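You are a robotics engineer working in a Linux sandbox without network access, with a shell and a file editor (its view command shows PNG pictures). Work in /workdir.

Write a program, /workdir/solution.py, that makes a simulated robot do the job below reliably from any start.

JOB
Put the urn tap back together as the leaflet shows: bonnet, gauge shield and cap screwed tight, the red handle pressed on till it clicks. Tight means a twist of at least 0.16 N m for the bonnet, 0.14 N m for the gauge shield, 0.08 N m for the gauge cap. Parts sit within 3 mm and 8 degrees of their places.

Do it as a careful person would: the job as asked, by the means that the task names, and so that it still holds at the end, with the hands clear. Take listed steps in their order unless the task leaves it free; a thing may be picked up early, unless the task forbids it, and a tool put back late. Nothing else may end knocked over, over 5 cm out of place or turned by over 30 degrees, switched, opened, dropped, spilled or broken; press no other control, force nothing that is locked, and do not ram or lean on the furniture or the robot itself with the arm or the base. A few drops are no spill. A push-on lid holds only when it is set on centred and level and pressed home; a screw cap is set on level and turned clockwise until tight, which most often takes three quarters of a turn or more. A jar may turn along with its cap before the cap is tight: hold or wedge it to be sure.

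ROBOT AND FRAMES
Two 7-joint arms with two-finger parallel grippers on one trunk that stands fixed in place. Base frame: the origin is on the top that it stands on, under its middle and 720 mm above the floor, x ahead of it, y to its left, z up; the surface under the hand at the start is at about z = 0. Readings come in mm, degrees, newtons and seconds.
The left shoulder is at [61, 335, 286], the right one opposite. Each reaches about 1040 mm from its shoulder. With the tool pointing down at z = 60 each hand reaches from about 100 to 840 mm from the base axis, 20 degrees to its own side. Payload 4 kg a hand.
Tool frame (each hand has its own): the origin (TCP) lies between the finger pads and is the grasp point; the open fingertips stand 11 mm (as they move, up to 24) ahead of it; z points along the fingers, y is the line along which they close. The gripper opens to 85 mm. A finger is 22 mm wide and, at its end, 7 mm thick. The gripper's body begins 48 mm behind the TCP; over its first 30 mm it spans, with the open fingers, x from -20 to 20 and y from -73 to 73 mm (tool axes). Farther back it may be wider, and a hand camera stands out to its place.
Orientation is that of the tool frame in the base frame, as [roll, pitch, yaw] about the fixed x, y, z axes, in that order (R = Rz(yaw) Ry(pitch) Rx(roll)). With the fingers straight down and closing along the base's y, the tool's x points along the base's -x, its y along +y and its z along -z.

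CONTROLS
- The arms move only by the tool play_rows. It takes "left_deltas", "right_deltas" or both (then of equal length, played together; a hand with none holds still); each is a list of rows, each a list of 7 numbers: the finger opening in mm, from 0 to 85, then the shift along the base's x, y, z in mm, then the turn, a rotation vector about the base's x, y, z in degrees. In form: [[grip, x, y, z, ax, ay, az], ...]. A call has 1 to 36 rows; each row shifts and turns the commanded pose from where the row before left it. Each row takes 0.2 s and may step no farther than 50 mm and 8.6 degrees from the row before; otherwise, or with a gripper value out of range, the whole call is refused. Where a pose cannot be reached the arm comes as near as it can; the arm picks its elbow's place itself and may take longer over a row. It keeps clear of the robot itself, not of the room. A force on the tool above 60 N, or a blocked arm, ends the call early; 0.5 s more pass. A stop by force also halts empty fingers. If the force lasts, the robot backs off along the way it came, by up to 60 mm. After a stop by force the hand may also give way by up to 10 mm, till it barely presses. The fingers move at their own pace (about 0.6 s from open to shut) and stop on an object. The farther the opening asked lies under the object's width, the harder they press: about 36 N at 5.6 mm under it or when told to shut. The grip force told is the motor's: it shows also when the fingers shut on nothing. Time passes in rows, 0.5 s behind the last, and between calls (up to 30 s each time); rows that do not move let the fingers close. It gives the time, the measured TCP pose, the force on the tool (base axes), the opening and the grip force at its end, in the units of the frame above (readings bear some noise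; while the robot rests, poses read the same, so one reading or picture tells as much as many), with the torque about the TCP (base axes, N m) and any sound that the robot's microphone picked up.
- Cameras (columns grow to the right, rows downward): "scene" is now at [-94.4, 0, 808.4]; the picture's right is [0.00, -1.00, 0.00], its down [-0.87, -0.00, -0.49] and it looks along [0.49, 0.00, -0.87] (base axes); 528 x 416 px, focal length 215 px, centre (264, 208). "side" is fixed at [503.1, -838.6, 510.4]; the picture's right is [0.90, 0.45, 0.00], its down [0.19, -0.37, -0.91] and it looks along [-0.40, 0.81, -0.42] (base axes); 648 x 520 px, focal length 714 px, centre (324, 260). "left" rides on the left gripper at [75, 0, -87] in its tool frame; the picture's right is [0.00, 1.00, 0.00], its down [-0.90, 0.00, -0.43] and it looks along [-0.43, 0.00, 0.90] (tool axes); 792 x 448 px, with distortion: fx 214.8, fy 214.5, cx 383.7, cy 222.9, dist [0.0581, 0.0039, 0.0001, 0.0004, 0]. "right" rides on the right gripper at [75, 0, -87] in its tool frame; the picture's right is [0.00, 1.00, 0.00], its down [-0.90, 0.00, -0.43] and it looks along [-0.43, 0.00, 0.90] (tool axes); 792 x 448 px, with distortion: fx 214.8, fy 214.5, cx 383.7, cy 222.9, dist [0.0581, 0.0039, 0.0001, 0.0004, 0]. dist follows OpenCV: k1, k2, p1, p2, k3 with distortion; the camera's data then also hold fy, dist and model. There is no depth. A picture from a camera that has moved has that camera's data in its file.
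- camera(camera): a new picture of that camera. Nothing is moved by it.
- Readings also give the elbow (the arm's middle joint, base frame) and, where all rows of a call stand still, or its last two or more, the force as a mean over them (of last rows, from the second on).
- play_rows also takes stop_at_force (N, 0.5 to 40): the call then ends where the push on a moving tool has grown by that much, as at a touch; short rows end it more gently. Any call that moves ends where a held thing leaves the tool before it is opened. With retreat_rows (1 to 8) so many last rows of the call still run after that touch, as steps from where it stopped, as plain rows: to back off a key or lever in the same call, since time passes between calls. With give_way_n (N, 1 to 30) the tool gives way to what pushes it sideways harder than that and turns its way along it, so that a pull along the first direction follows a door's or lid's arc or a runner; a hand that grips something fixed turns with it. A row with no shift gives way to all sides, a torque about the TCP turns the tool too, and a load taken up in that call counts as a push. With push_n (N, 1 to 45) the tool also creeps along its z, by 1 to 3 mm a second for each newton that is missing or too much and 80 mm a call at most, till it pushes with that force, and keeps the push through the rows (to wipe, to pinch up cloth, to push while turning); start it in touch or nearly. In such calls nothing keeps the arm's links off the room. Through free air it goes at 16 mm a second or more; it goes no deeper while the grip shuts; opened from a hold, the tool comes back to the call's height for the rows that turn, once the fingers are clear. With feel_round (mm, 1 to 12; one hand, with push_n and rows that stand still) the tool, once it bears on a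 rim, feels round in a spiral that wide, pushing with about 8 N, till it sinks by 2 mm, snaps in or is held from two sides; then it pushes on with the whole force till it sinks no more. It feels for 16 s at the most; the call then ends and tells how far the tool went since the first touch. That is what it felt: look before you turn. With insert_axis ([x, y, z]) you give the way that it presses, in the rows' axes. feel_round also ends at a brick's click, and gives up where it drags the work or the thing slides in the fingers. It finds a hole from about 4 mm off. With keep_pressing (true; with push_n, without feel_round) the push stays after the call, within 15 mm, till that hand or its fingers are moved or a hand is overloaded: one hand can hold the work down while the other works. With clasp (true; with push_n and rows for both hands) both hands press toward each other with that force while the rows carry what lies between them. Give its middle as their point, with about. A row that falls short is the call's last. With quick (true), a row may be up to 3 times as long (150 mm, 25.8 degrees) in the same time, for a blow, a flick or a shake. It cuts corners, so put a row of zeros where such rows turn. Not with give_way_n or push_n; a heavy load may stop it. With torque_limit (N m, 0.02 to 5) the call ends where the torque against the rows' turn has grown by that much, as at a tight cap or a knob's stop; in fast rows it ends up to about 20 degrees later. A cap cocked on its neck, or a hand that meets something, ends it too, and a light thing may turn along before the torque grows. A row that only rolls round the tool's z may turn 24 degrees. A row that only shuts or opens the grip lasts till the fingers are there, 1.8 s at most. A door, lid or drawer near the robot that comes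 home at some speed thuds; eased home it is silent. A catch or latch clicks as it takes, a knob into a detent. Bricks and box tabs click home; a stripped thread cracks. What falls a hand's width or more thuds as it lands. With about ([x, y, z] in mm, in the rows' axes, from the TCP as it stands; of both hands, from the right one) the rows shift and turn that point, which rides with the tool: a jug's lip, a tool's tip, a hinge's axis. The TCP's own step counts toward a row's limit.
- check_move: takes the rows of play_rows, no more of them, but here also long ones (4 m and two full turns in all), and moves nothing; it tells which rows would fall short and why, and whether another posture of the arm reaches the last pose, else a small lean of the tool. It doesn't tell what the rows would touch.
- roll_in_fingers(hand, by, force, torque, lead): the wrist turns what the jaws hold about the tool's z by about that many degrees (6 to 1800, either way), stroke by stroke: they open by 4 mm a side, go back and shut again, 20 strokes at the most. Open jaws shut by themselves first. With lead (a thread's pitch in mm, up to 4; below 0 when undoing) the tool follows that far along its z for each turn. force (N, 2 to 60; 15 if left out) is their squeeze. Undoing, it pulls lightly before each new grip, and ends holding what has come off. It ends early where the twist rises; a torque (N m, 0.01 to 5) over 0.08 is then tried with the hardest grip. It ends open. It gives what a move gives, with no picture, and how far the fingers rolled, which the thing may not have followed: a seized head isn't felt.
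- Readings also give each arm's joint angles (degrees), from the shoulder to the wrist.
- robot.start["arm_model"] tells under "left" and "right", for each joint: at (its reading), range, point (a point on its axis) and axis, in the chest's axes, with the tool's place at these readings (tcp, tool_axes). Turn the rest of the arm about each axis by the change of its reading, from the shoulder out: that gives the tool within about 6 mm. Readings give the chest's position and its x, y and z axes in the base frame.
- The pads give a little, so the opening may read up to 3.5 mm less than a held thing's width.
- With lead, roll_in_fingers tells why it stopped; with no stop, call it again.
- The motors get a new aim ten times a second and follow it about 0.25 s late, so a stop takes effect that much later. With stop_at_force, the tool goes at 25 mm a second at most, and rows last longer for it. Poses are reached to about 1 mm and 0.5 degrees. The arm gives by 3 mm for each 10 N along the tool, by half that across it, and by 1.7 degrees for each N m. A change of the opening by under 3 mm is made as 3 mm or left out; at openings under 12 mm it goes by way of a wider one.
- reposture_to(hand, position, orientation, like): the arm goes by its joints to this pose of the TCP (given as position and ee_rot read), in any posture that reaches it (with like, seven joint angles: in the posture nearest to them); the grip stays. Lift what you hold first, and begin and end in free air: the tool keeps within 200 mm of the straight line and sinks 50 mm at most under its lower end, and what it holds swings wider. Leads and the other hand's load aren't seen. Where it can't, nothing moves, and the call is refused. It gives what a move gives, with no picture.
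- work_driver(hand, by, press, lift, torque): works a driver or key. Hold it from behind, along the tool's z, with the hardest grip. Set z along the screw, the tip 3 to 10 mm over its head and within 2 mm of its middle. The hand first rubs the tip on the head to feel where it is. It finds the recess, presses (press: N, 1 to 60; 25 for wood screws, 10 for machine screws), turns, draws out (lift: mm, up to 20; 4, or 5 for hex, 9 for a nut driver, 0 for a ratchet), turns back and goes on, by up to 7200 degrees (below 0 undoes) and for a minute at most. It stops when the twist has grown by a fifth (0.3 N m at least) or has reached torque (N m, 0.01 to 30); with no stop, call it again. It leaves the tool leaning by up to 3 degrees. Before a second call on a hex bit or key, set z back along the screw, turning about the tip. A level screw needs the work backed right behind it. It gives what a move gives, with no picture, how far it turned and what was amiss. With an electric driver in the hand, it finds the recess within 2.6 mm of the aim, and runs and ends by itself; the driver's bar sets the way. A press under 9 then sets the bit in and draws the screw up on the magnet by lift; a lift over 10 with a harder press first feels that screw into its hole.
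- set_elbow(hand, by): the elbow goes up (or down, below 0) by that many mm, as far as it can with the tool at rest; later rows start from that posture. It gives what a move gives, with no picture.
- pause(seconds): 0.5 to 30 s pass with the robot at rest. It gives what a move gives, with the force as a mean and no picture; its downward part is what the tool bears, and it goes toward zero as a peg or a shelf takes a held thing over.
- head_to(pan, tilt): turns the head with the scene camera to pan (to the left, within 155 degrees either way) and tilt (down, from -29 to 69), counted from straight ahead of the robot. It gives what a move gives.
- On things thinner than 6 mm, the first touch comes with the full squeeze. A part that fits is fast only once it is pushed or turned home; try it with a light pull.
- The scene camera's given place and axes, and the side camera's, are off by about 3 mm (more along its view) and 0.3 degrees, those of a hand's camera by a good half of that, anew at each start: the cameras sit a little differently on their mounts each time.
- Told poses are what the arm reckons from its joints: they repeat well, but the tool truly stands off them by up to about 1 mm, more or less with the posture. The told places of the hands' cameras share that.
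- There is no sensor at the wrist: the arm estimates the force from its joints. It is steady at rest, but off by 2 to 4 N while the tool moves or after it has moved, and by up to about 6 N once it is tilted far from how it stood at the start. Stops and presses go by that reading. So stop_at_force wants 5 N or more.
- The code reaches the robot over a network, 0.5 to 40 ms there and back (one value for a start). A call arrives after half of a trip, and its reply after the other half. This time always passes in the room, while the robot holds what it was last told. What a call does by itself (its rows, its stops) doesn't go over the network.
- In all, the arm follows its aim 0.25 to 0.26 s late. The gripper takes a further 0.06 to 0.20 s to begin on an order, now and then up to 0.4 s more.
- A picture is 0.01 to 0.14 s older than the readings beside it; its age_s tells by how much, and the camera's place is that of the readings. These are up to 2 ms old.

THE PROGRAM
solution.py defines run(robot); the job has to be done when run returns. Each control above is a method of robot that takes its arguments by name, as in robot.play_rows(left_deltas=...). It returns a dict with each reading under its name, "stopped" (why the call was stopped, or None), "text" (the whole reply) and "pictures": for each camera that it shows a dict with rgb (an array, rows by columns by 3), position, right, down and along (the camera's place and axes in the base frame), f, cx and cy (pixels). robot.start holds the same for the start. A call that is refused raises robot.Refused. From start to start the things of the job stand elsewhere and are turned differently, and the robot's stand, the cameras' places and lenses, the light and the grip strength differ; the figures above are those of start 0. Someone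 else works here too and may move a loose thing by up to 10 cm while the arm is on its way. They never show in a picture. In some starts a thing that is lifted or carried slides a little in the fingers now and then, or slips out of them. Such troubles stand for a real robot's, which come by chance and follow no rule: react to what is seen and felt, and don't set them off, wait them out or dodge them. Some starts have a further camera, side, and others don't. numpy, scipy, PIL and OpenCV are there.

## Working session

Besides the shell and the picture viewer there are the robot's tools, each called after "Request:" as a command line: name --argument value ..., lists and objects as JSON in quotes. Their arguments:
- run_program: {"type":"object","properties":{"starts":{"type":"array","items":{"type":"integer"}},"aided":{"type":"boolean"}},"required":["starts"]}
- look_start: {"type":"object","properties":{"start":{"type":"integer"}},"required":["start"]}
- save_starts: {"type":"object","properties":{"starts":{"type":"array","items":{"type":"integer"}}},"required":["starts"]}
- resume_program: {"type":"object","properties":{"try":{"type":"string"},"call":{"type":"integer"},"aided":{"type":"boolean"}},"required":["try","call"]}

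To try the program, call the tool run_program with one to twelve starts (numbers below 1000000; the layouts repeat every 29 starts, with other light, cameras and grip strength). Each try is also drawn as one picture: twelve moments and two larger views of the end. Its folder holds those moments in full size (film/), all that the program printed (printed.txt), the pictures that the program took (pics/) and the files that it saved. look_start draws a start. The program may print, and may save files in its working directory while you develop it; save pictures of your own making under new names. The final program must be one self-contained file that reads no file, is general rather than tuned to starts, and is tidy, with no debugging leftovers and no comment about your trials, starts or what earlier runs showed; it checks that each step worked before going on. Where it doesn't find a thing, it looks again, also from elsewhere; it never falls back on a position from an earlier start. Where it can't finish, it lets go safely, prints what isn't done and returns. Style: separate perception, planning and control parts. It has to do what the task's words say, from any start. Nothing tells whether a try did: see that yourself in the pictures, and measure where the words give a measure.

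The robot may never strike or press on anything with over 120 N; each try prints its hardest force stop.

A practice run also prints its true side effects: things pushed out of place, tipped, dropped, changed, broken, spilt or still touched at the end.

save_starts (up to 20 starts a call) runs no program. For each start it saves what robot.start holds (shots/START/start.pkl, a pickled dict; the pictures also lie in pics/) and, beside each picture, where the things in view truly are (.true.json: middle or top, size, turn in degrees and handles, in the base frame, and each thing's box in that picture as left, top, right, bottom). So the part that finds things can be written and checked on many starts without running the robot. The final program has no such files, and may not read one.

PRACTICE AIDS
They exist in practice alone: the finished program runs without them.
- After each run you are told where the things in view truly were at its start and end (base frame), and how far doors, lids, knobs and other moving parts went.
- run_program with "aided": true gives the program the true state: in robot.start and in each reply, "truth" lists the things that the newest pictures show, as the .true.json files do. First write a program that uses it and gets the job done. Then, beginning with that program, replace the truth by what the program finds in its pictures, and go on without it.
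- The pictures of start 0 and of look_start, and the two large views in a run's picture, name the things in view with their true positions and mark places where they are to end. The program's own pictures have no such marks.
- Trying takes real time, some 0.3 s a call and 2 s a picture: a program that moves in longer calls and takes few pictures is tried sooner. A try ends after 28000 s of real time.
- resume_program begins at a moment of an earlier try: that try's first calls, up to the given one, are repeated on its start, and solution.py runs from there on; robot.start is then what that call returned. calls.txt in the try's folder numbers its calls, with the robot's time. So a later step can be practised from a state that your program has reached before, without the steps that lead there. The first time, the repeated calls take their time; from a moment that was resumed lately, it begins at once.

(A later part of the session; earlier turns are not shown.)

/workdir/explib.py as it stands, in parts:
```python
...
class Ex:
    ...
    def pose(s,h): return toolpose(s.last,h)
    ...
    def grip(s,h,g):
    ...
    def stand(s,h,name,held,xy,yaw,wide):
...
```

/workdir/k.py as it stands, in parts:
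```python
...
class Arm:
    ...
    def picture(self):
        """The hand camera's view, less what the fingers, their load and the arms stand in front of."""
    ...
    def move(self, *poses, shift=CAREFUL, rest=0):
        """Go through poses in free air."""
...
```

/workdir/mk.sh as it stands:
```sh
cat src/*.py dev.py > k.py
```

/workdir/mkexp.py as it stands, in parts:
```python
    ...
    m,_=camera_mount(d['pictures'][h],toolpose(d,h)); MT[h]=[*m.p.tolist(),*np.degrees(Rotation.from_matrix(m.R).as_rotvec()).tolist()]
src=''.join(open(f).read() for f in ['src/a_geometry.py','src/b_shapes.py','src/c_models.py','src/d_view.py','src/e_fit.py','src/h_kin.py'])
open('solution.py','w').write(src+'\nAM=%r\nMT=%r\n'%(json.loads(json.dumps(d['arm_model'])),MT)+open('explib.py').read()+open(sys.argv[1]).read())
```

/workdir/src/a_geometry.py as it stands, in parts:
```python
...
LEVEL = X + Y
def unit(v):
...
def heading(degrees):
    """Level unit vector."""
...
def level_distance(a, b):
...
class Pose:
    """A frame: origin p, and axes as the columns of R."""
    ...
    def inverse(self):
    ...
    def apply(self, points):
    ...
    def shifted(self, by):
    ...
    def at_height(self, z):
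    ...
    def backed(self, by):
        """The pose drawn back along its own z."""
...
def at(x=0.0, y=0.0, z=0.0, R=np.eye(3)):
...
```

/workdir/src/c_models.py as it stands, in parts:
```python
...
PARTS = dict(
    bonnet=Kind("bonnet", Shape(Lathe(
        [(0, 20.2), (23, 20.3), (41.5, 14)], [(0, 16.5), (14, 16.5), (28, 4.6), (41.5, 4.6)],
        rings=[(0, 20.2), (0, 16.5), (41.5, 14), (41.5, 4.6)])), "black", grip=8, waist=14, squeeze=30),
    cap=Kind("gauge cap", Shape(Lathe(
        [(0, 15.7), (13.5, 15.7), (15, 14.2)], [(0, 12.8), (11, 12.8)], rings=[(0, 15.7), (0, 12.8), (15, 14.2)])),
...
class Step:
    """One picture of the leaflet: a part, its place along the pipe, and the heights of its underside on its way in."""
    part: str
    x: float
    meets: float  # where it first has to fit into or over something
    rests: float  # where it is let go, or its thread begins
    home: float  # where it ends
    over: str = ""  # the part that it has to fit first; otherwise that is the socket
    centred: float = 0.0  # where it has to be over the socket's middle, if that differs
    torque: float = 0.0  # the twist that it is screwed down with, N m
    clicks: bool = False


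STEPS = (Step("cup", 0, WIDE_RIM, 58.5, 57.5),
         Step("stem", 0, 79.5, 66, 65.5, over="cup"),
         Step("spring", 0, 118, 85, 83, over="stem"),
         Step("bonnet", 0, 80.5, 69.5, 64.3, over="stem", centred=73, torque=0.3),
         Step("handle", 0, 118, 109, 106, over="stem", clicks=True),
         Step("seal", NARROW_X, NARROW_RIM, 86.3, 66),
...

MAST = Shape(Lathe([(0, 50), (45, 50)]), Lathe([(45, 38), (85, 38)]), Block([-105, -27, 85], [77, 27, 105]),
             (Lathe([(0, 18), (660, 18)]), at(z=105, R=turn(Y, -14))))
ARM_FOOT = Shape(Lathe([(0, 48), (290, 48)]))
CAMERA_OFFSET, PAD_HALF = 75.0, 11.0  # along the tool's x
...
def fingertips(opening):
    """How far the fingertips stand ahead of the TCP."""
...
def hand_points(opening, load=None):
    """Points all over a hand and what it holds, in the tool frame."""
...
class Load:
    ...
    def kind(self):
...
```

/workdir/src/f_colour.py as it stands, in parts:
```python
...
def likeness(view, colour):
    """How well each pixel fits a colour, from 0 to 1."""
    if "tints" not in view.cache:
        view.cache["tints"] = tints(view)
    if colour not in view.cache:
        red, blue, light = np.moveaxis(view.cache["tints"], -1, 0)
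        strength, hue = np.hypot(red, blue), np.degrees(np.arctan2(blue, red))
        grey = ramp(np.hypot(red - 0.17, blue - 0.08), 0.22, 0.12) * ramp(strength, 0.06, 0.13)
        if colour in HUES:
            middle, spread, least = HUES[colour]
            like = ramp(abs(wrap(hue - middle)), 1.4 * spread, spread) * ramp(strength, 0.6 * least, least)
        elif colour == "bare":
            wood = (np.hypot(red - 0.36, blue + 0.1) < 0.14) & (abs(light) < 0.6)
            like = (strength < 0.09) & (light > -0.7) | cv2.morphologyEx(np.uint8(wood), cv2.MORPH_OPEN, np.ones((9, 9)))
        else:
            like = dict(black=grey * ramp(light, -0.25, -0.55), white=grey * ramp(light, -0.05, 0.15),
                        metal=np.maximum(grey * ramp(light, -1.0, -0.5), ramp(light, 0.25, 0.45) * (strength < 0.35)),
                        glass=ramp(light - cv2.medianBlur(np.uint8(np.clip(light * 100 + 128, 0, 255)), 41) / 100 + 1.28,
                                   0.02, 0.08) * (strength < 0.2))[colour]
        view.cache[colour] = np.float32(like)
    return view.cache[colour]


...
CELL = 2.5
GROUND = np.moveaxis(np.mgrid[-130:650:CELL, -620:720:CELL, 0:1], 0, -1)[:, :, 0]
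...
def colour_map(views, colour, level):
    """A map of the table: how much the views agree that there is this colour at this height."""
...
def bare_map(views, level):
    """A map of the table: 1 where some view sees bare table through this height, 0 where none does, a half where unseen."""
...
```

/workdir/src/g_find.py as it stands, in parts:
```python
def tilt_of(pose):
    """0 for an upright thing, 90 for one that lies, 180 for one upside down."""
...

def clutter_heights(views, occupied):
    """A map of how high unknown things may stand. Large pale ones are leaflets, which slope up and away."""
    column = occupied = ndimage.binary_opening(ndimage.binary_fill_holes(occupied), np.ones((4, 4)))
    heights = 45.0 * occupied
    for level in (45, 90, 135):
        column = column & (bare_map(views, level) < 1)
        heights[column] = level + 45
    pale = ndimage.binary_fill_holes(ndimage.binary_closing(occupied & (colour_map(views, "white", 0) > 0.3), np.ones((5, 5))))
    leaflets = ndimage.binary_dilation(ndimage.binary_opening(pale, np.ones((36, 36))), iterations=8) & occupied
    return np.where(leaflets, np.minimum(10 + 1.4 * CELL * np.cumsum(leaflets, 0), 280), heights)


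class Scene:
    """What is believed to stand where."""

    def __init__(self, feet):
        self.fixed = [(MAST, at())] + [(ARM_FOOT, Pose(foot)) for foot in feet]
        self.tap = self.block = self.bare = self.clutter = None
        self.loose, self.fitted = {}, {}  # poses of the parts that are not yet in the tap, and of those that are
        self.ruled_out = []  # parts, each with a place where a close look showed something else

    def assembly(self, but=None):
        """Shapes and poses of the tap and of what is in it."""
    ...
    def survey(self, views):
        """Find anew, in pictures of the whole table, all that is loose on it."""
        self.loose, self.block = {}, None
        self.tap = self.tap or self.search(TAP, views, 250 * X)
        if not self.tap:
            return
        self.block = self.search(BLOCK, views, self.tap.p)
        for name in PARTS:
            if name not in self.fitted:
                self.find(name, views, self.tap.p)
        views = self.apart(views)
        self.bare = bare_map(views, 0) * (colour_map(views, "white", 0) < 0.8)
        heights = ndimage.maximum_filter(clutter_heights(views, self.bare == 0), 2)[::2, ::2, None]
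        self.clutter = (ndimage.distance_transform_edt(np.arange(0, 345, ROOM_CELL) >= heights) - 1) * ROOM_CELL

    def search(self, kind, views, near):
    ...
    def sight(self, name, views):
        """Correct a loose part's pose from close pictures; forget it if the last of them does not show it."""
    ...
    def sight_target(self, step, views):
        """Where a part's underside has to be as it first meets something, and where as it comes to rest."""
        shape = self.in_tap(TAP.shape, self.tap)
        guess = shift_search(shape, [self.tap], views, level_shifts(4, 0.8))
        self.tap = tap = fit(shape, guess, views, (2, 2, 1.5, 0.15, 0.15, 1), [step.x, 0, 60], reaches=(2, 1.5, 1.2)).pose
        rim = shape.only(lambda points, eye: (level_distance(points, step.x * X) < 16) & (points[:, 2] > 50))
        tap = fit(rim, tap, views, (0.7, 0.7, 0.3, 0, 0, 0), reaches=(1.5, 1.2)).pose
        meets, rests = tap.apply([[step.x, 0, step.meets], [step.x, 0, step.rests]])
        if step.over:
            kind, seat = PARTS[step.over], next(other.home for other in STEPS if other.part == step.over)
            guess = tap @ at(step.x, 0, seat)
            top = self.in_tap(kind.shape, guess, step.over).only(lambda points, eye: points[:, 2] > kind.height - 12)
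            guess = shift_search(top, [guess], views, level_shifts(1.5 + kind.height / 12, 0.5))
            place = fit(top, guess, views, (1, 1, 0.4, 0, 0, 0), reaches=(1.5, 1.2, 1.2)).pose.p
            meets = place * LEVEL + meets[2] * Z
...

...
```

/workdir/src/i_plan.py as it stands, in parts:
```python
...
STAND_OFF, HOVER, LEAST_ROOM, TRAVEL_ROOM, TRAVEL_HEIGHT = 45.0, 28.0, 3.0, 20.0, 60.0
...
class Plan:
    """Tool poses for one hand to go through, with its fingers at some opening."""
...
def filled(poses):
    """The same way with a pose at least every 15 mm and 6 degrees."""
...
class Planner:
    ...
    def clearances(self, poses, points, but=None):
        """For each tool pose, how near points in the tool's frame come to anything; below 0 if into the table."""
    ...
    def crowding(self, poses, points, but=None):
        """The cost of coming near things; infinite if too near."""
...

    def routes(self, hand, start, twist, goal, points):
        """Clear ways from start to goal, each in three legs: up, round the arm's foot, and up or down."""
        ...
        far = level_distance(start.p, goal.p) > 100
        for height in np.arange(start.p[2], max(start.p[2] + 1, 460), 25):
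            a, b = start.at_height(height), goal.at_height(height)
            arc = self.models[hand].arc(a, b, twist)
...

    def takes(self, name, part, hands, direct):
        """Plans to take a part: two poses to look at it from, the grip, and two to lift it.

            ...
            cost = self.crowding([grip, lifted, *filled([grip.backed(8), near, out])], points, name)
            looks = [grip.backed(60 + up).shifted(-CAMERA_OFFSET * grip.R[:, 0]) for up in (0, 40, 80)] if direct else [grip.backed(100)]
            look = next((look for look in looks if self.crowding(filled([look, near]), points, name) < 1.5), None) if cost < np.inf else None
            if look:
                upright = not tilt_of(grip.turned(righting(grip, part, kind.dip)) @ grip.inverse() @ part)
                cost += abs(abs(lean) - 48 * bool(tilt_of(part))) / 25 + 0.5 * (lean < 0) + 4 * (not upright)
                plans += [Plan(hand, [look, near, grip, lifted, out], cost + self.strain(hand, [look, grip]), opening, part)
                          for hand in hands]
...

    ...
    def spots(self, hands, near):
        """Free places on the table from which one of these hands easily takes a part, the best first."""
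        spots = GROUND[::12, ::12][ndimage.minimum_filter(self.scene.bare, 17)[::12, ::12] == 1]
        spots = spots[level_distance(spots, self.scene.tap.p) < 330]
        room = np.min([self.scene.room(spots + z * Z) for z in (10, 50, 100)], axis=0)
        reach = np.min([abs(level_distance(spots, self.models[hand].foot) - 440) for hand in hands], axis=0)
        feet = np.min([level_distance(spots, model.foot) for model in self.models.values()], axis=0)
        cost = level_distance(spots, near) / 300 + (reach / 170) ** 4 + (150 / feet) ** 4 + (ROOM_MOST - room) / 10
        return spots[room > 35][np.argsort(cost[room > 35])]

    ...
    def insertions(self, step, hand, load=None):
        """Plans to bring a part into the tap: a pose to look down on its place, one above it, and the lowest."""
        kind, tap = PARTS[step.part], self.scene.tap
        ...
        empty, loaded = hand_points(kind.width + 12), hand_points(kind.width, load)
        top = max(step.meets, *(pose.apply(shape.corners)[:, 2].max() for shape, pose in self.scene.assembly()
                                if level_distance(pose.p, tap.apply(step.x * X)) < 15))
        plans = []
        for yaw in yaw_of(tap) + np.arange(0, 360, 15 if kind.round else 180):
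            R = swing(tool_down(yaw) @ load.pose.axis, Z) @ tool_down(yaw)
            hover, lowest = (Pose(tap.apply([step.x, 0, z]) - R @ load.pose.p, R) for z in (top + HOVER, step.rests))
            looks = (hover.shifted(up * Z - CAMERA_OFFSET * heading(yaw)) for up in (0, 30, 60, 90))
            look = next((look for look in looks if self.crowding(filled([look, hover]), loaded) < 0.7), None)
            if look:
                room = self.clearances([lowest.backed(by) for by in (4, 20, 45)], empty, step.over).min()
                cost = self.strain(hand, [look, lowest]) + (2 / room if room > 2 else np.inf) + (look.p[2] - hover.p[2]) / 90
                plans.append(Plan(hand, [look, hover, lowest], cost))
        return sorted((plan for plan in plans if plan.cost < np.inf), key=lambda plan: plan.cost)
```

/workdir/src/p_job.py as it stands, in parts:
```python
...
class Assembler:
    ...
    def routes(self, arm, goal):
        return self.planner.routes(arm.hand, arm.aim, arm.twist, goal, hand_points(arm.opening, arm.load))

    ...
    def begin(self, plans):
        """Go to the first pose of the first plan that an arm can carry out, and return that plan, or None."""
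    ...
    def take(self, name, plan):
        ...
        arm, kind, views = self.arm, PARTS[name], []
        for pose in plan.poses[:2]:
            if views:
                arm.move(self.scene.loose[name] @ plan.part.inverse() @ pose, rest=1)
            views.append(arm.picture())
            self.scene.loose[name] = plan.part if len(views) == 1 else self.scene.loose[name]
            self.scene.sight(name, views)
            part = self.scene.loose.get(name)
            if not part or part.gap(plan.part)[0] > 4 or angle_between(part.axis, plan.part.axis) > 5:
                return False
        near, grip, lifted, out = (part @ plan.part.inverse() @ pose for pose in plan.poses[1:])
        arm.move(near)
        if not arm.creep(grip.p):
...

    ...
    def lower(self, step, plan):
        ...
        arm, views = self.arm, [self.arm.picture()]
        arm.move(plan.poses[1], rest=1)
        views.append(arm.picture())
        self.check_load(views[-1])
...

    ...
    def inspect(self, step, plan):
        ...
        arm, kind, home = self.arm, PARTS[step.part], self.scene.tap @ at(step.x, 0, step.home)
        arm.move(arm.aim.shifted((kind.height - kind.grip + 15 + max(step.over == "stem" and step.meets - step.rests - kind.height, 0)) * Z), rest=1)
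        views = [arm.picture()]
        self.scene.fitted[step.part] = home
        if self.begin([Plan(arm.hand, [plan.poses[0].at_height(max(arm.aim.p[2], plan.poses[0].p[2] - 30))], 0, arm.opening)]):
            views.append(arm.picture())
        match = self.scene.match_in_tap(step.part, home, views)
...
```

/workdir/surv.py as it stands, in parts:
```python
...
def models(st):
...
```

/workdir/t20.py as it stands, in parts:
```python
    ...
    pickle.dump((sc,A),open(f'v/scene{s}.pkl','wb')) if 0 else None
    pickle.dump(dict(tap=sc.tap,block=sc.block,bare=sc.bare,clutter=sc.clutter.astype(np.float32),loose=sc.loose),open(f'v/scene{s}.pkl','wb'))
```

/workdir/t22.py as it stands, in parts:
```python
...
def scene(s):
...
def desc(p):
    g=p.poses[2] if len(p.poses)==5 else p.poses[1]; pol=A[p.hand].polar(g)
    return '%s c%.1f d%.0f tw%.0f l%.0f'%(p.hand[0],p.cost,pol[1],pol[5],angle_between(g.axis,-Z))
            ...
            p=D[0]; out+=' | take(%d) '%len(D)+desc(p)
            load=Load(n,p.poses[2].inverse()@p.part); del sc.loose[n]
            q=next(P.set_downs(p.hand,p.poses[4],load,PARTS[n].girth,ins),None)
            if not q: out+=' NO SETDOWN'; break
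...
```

```bash
cd /workdir && python3 - <<'E'
s=open('src/g_find.py').read()
i=s.index('def clutter_heights'); j=s.index('class Scene')
s=s[:i]+'''def clutter_heights(views, occupied):
    """A map of how high unknown things may stand.

    Navy plates are stands with a post on them; large pale things are leaflets, which slope up and away.
    """
    def patches(colour, least, size):
        mask = ndimage.binary_closing(occupied & (colour_map(views, colour, 0) > least), np.ones((5, 5)))
        return ndimage.binary_opening(ndimage.binary_fill_holes(mask), np.ones((size, size)))

    occupied = ndimage.binary_opening(ndimage.binary_fill_holes(occupied), np.ones((4, 4)))
    leaflets = ndimage.binary_dilation(patches("white", 0.3, 36), iterations=8) & occupied
    slopes = np.minimum(10 + 1.4 * CELL * np.cumsum(leaflets, 0), 280) * leaflets
    return np.max([45 * occupied, 180 * patches("navy", 0.15, 24), slopes], axis=0)


'''+s[j:]
s=s.replace('''        self.bare = bare_map(views, 0) * (colour_map(views, "white", 0) < 0.8)
        heights = ndimage.maximum_filter(clutter_heights(views, self.bare == 0), 2)[::2, ::2, None]
''','''        bare = bare_map(views, 0) * (colour_map(views, "white", 0) < 0.8)
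        self.free = (bare == 1) & (colour_map(views, "mat", 0) > 0.2)
        heights = ndimage.maximum_filter(clutter_heights(views, bare == 0), 2)[::2, ::2, None]
''').replace("self.tap = self.block = self.bare = self.clutter = None","self.tap = self.block = None\n        self.free = self.clutter = None  # a map of the free mat, and a grid of distances from unknown things")
open('src/g_find.py','w').write(s)
s=open('src/f_colour.py').read()
s=s.replace('''        elif colour == "bare":
            wood = (np.hypot(red - 0.36, blue + 0.1) < 0.14) & (abs(light) < 0.6)
            like = (strength < 0.09) & (light > -0.7) | cv2.morphologyEx(np.uint8(wood), cv2.MORPH_OPEN, np.ones((9, 9)))
''','''        elif colour == "mat":
            like = (strength < 0.09) & (light > -0.7)
        elif colour == "bare":
            wood = (np.hypot(red - 0.36, blue + 0.1) < 0.14) & (abs(light) < 0.6)
            like = np.maximum(likeness(view, "mat"), cv2.morphologyEx(np.uint8(wood), cv2.MORPH_OPEN, np.ones((9, 9))))
''')
open('src/f_colour.py','w').write(s)
s=open('src/i_plan.py').read()
s=s.replace('''        spots = GROUND[::12, ::12][ndimage.minimum_filter(self.scene.bare, 17)[::12, ::12] == 1]
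''','''        spots = GROUND[::12, ::12][ndimage.uniform_filter(np.float32(self.scene.free), 25, mode="constant")[::12, ::12] > 0.93]
''')
s=s.replace('''        feet = np.min([level_distance(spots, model.foot) for model in self.models.values()], axis=0)
''','''        feet = np.min([level_distance(spots, pose.p) for _, pose in self.scene.fixed], axis=0)
''')
s=s.replace('''        top = max(step.meets, *(pose.apply(shape.corners)[:, 2].max() for shape, pose in self.scene.assembly()
                                if level_distance(pose.p, tap.apply(step.x * X)) < 15))
''','''        top = step.clears
''')
s=s.replace('''            looks = (hover.shifted(up * Z - CAMERA_OFFSET * heading(yaw)) for up in (0, 30, 60, 90))
            look = next((look for look in looks if self.crowding(filled([look, hover]), loaded) < 0.7), None)
''','''            look = self.overhead(hover, loaded, 12)
''').replace("plans.append(Plan(hand, [look, hover, lowest], cost))","plans.append(Plan(hand, [look, hover.at_height(look.p[2]), hover, lowest], cost))")
s=s.replace('''        top = step.clears
''','').replace("(top + HOVER, step.rests)","(step.clears + HOVER, step.rests)")
s=s.replace('''            looks = [grip.backed(60 + up).shifted(-CAMERA_OFFSET * grip.R[:, 0]) for up in (0, 40, 80)] if direct else [grip.backed(100)]
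            look = next((look for look in looks if self.crowding(filled([look, near]), points, name) < 1.5), None) if cost < np.inf else None
            if look:
''','''            if cost == np.inf:
                continue
            look = self.overhead(grip.backed(60), points, 6) if direct else grip.backed(100)
            between = look and (near.at_height(look.p[2]) if direct else look)
            if look and self.crowding(filled([between, near]), points, name) < 2:
''').replace("[look, near, grip, lifted, out]","[look, between, near, grip, lifted, out]").replace("abs(abs(lean) - 48 * bool(tilt_of(part))) / 25","abs(abs(lean) - 51 * bool(tilt_of(part))) / 25")
s=s.replace("Plans to take a part: two poses to look at it from, the grip, and two to lift it.","Plans to take a part: a pose to look at it from, two to come near it, the grip, and two to lift it.")
s=s.replace("a pose to look down on its place, one above it, and the lowest.","a pose to look down on its place, two above it, and the lowest.")
s=s.replace('''    def takes(self''','''    def overhead(self, tool, points, room):
        """The lowest pose beside and above a tool's pose that has the camera where the tool was, or None."""
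        for up in (0, 30, 60, 90):
            look = tool.shifted(up * Z - CAMERA_OFFSET * unit(tool.R[:, 0] * LEVEL))
            if self.clearances(filled([look, tool.shifted(up * Z)]), points).min() > room:
                return look
        return None

    def takes(self''')
s=s.replace('''        for height in np.arange(start.p[2], max(start.p[2] + 1, 460), 25):''','''        for height in np.arange(max(start.p[2], lowest * far), max(start.p[2] + 1, 460), 25):''').replace("def routes(self, hand, start, twist, goal, points):","def routes(self, hand, start, twist, goal, points, lowest):")
open('src/i_plan.py','w').write(s)
s=open('src/c_models.py').read()
s=s.replace('''    clicks: bool = False

''','''    clicks: bool = False

    @property
    def clears(self):
        """The height of what stands in its place before it."""
        return step_of(self.over).home + PARTS[self.over].height if self.over else self.meets

''')
s=s.replace('''
MAST = Shape''','''

def step_of(name):
    return next(step for step in STEPS if step.part == name)


MAST = Shape''')
open('src/c_models.py','w').write(s)
s=open('src/g_find.py').read()
s=s.replace('''            kind, seat = PARTS[step.over], next(other.home for other in STEPS if other.part == step.over)
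            guess = tap @ at(step.x, 0, seat)
''','''            kind, guess = PARTS[step.over], tap @ at(step.x, 0, step_of(step.over).home)
''')
open('src/g_find.py','w').write(s)
s=open('src/p_job.py').read()
s=s.replace("goal, hand_points(arm.opening, arm.load))","goal, hand_points(arm.opening, arm.load),\n                                   lowest=0 if arm.load else 190)")
s=s.replace('''        for pose in plan.poses[:2]:
            if views:
                arm.move(self.scene.loose[name] @ plan.part.inverse() @ pose, rest=1)
            views.append(arm.picture())
            self.scene.loose[name] = plan.part if len(views) == 1 else self.scene.loose[name]
            self.scene.sight(name, views)
''','''        part = self.scene.loose[name] = plan.part
        for poses in ([], plan.poses[1:3]):
            if poses:
                arm.move(*(part @ plan.part.inverse() @ pose for pose in poses), rest=1)
            views.append(arm.picture())
            self.scene.sight(name, views)
''').replace("for pose in plan.poses[1:])\n        arm.move(near)","for pose in plan.poses[2:])\n        arm.move(near)")
s=s.replace("arm.move(plan.poses[1], rest=1)\n        views.append","arm.move(*plan.poses[1:3], rest=1)\n        views.append")
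s=s.replace('''        arm.move(arm.aim.shifted((kind.height - kind.grip + 15 + max(step.over == "stem" and step.meets - step.rests - kind.height, 0)) * Z), rest=1)
''','''        top = max(step.clears, step.home + kind.height) + self.scene.tap.p[2]
        arm.move(arm.aim.at_height(top + 15 + fingertips(arm.opening)), rest=1)
''').replace('''        if self.begin([Plan(arm.hand, [plan.poses[0].at_height(max(arm.aim.p[2], plan.poses[0].p[2] - 30))], 0, arm.opening)]):
''','''        look = self.planner.overhead(Pose(arm.aim.p, plan.poses[0].R), hand_points(arm.opening), 12)
        if look and self.begin([Plan(arm.hand, [look], 0, arm.opening)]):
''')
open('src/p_job.py','w').write(s)
s=open('t20.py').read().replace("bare=sc.bare","free=sc.free"); open('t20.py','w').write(s)
s=open('t22.py').read().replace("p.poses[2] if len(p.poses)==5 else p.poses[1]","p.poses[3] if len(p.poses)>3 else p.poses[1]").replace("p.poses[2].inverse()","p.poses[3].inverse()").replace("p.poses[4],load","p.poses[5],load"); open('t22.py','w').write(s)
E
sh mk.sh; python3 t20.py 1 7 9 13 > o1.txt 2>&1 & python3 t20.py 19 22 24 25 > o2.txt 2>&1; wait; tail -n 3 o1.txt;  python3 t21.py
python3 t22.py 9 22 > o1.txt 2>&1 & python3 t22.py 24 25 > o2.txt 2>&1; wait; cat o1.txt o2.txt
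```

```text
7 15s [230. -11.  -0.] -91 bonnet t0 e1 cap t0 e1 cup t0 e1 handle t90 e1 seal t0 e0 stem t0 e1 tube t0 e1 shield t90 e1 spring t0 e2
9 16s [230. 130.  -0.] -91 bonnet t0 e0 cap t0 e1 cup t0 e0 handle t90 e1 seal t0 e2 stem t0 e1 tube t0 e1 shield t90 e2 spring t0 e3
13 15s [230. -12.   0.] -91 bonnet t0 e0 cap t0 e0 cup t0 e1 handle t90 e0 seal t0 e1 stem t0 e1 tube t0 e0 shield t90 e0 spring t0 e2
START 9
  2.5s cup ins:l c1.3 d263 tw-41 l0,r c0.5 d490 tw-10 l0 | take(12) l c3.3 d503 tw37 l25 down l c0.9 d546 tw45 l25 [ 200. -110.] t0 | direct(30) l c0.4 d462 tw-18 l0
  0.8s stem ins:l c0.9 d263 tw19 l0,r c0.3 d490 tw5 l0 | direct(15) l c1.1 d286 tw41 l0
  2.7s spring ins:l c0.9 d263 tw4 l0,r c0.3 d490 tw5 l0 | take(31) r c2.0 d278 tw70 l15 down r c1.3 d298 tw94 l15 [230. -80.] t0 | direct(35) l c0.3 d444 tw7 l0
  2.6s bonnet ins:l c0.9 d263 tw4 l0,r c0.3 d490 tw5 l0 | take(12) r c1.9 d415 tw-59 l1 down r c0.6 d305 tw4 l1 [230. -80.] t0 | direct(35) l c0.3 d444 tw7 l0
  0.3s handle ins:l c1.0 d263 tw-41 l0,r c0.3 d490 tw20 l0 | take(3) l c1.3 d369 tw-28 l40 down l c2.0 d489 tw-134 l59 [410. 400.] t0 | direct(1) l c0.5 d357 tw-9 l0
  1.1s seal ins:l c1.2 d317 tw12 l0,r c0.5 d427 tw-7 l0 | direct(17) l c0.7 d502 tw4 l0
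  0.9s tube ins:l c0.5 d317 tw-3 l0,r c0.2 d427 tw8 l0 | direct(19) r c1.1 d610 tw2 l0
  3.4s shield ins:l c0.5 d317 tw-3 l0,r c0.2 d427 tw8 l0 | take(3) l c5.6 d303 tw-17 l40 down l c1.6 d642 tw20 l40 [ 298. -139.] t90 | take(15) r c3.0 d367 tw-126 l40 down r c0.7 d387 tw-51 l53 [230. -80.] t0 | direct(39) l c0.2 d444 tw7 l0
  0.7s cap ins:l c0.6 d317 tw-3 l0,r c0.2 d427 tw-7 l0 | direct(10) l c2.6 d529 tw59 l0
START 22
  2.7s cup ins:l c0.8 d320 tw-3 l0,r c0.5 d424 tw-7 l0 | take(13) l c2.5 d480 tw31 l25 down l c1.3 d601 tw25 l25 [ 170. -140.] t0 | direct(19) l c0.5 d483 tw2 l0
  0.8s stem ins:l c0.5 d320 tw-3 l0,r c0.2 d424 tw-7 l0 | direct(32) r c1.3 d647 tw23 l0
  0.8s spring ins:l c0.6 d320 tw-3 l0,r c0.3 d424 tw-7 l0 | direct(20) l c0.5 d532 tw-5 l0
  0.9s bonnet ins:l c0.6 d320 tw-3 l0,r c0.3 d424 tw-7 l0 | direct(19) l c0.6 d466 tw-16 l0
  0.1s handle ins:l c0.6 d320 tw-33 l0,r c0.2 d424 tw23 l0 | NONE
  1.0s seal ins:l c1.0 d379 tw18 l0,r c0.7 d362 tw-3 l0 | direct(12) l c0.7 d420 tw-21 l0
  0.9s tube ins:l c0.3 d379 tw3 l0,r c0.3 d362 tw-3 l0 | direct(18) r c0.8 d502 tw-22 l0
  2.0s shield ins:l c0.3 d379 tw3 l0,r c0.3 d362 tw-3 l0 | take(8) l c5.2 d365 tw-11 l40 down l c0.4 d470 tw25 l40 [417. 370.] t90 | take(13) r c1.2 d502 tw-39 l50 down r c3.1 d528 tw149 l43 [410. 310.] t0 | direct(19) l c0.6 d351 tw-12 l0
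  0.7s cap ins:l c0.3 d379 tw3 l0,r c0.4 d362 tw-3 l0 | direct(5) l c3.8 d595 tw21 l0
START 24
  1.0s cup ins:r c1.3 d540 tw-20 l0 | direct(12) r c1.4 d320 tw58 l0
  2.5s stem ins:r c1.0 d540 tw-5 l0 | take(2) r c5.1 d386 tw44 l45 down r c3.2 d308 tw50 l45 [ 50. 160.] t0 | direct(19) r c1.0 d490 tw29 l0
  0.8s spring ins:r c1.1 d540 tw-5 l0 | direct(1) r c1.7 d376 tw-5 l0
  0.9s bonnet ins:r c1.1 d540 tw-5 l0 | direct(11) r c1.9 d544 tw22 l0
  2.3s handle ins:r c1.0 d540 tw10 l0 | take(11) l c5.1 d447 tw38 l50 down l c2.2 d329 tw89 l50 [128. -63.] t90 | take(12) l c3.1 d558 tw-36 l40 down l c2.1 d266 tw135 l59 [-100.  190.] t0 | direct(1) r c2.1 d544 tw87 l0
  2.4s seal ins:r c0.7 d473 tw-4 l0 | take(9) r c4.1 d336 tw118 l45 down r c1.5 d465 tw83 l45 [-100.  190.] t0 | direct(11) r c0.6 d544 tw-2 l0
  0.8s tube ins:l c1.2 d220 tw3 l0,r c0.3 d473 tw-4 l0 | direct(5) r c3.2 d688 tw11 l0
  2.5s shield ins:l c1.2 d220 tw-12 l0,r c0.3 d473 tw-4 l0 | take(2) l c5.1 d323 tw-12 l50 down l c0.4 d423 tw-28 l50 [278. 517.] t90 | take(5) l c2.3 d257 tw-128 l60 down l c0.4 d434 tw46 l33 [380. 430.] t0 | direct(16) l c0.8 d335 tw43 l0
  1.0s cap ins:l c1.2 d220 tw3 l0,r c0.4 d473 tw-4 l0 | direct(36) l c0.5 d404 tw-20 l0
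START 25
  1.0s cup ins:l c0.6 d381 tw3 l0,r c0.6 d361 tw-3 l0 | direct(15) l c0.8 d447 tw49 l0
  0.9s stem ins:l c0.3 d381 tw3 l0,r c0.4 d361 tw-3 l0 | direct(34) l c0.8 d332 tw5 l0
  2.5s spring ins:l c0.4 d381 tw3 l0,r c0.4 d361 tw-3 l0 | take(15) l c2.4 d505 tw31 l25 down l c1.7 d469 tw98 l25 [ -10. -170.] t0 | direct(18) l c0.9 d505 tw-22 l0
  1.0s bonnet ins:l c0.3 d381 tw3 l0,r c0.4 d361 tw-3 l0 | direct(18) r c0.9 d499 tw7 l0
  0.3s handle ins:l c0.4 d381 tw-27 l0,r c0.4 d361 tw27 l0 | take(8) l c1.0 d327 tw35 l50 down l c1.5 d306 tw-106 l49 [380. 220.] t0 | direct(3) l c1.7 d338 tw30 l0
  1.0s seal ins:l c0.9 d443 tw22 l0,r c1.0 d302 tw3 l0 | direct(17) r c0.8 d328 tw20 l0
  0.9s tube ins:l c0.2 d443 tw7 l0,r c0.6 d302 tw3 l0 | direct(39) r c0.4 d436 tw-7 l0
  0.5s shield ins:l c0.2 d443 tw-8 l0,r c0.6 d302 tw3 l0 | NONE
  0.8s cap ins:l c0.2 d443 tw7 l0,r c0.7 d302 tw3 l0 | direct(18) l c1.1 d500 tw41 l0
```

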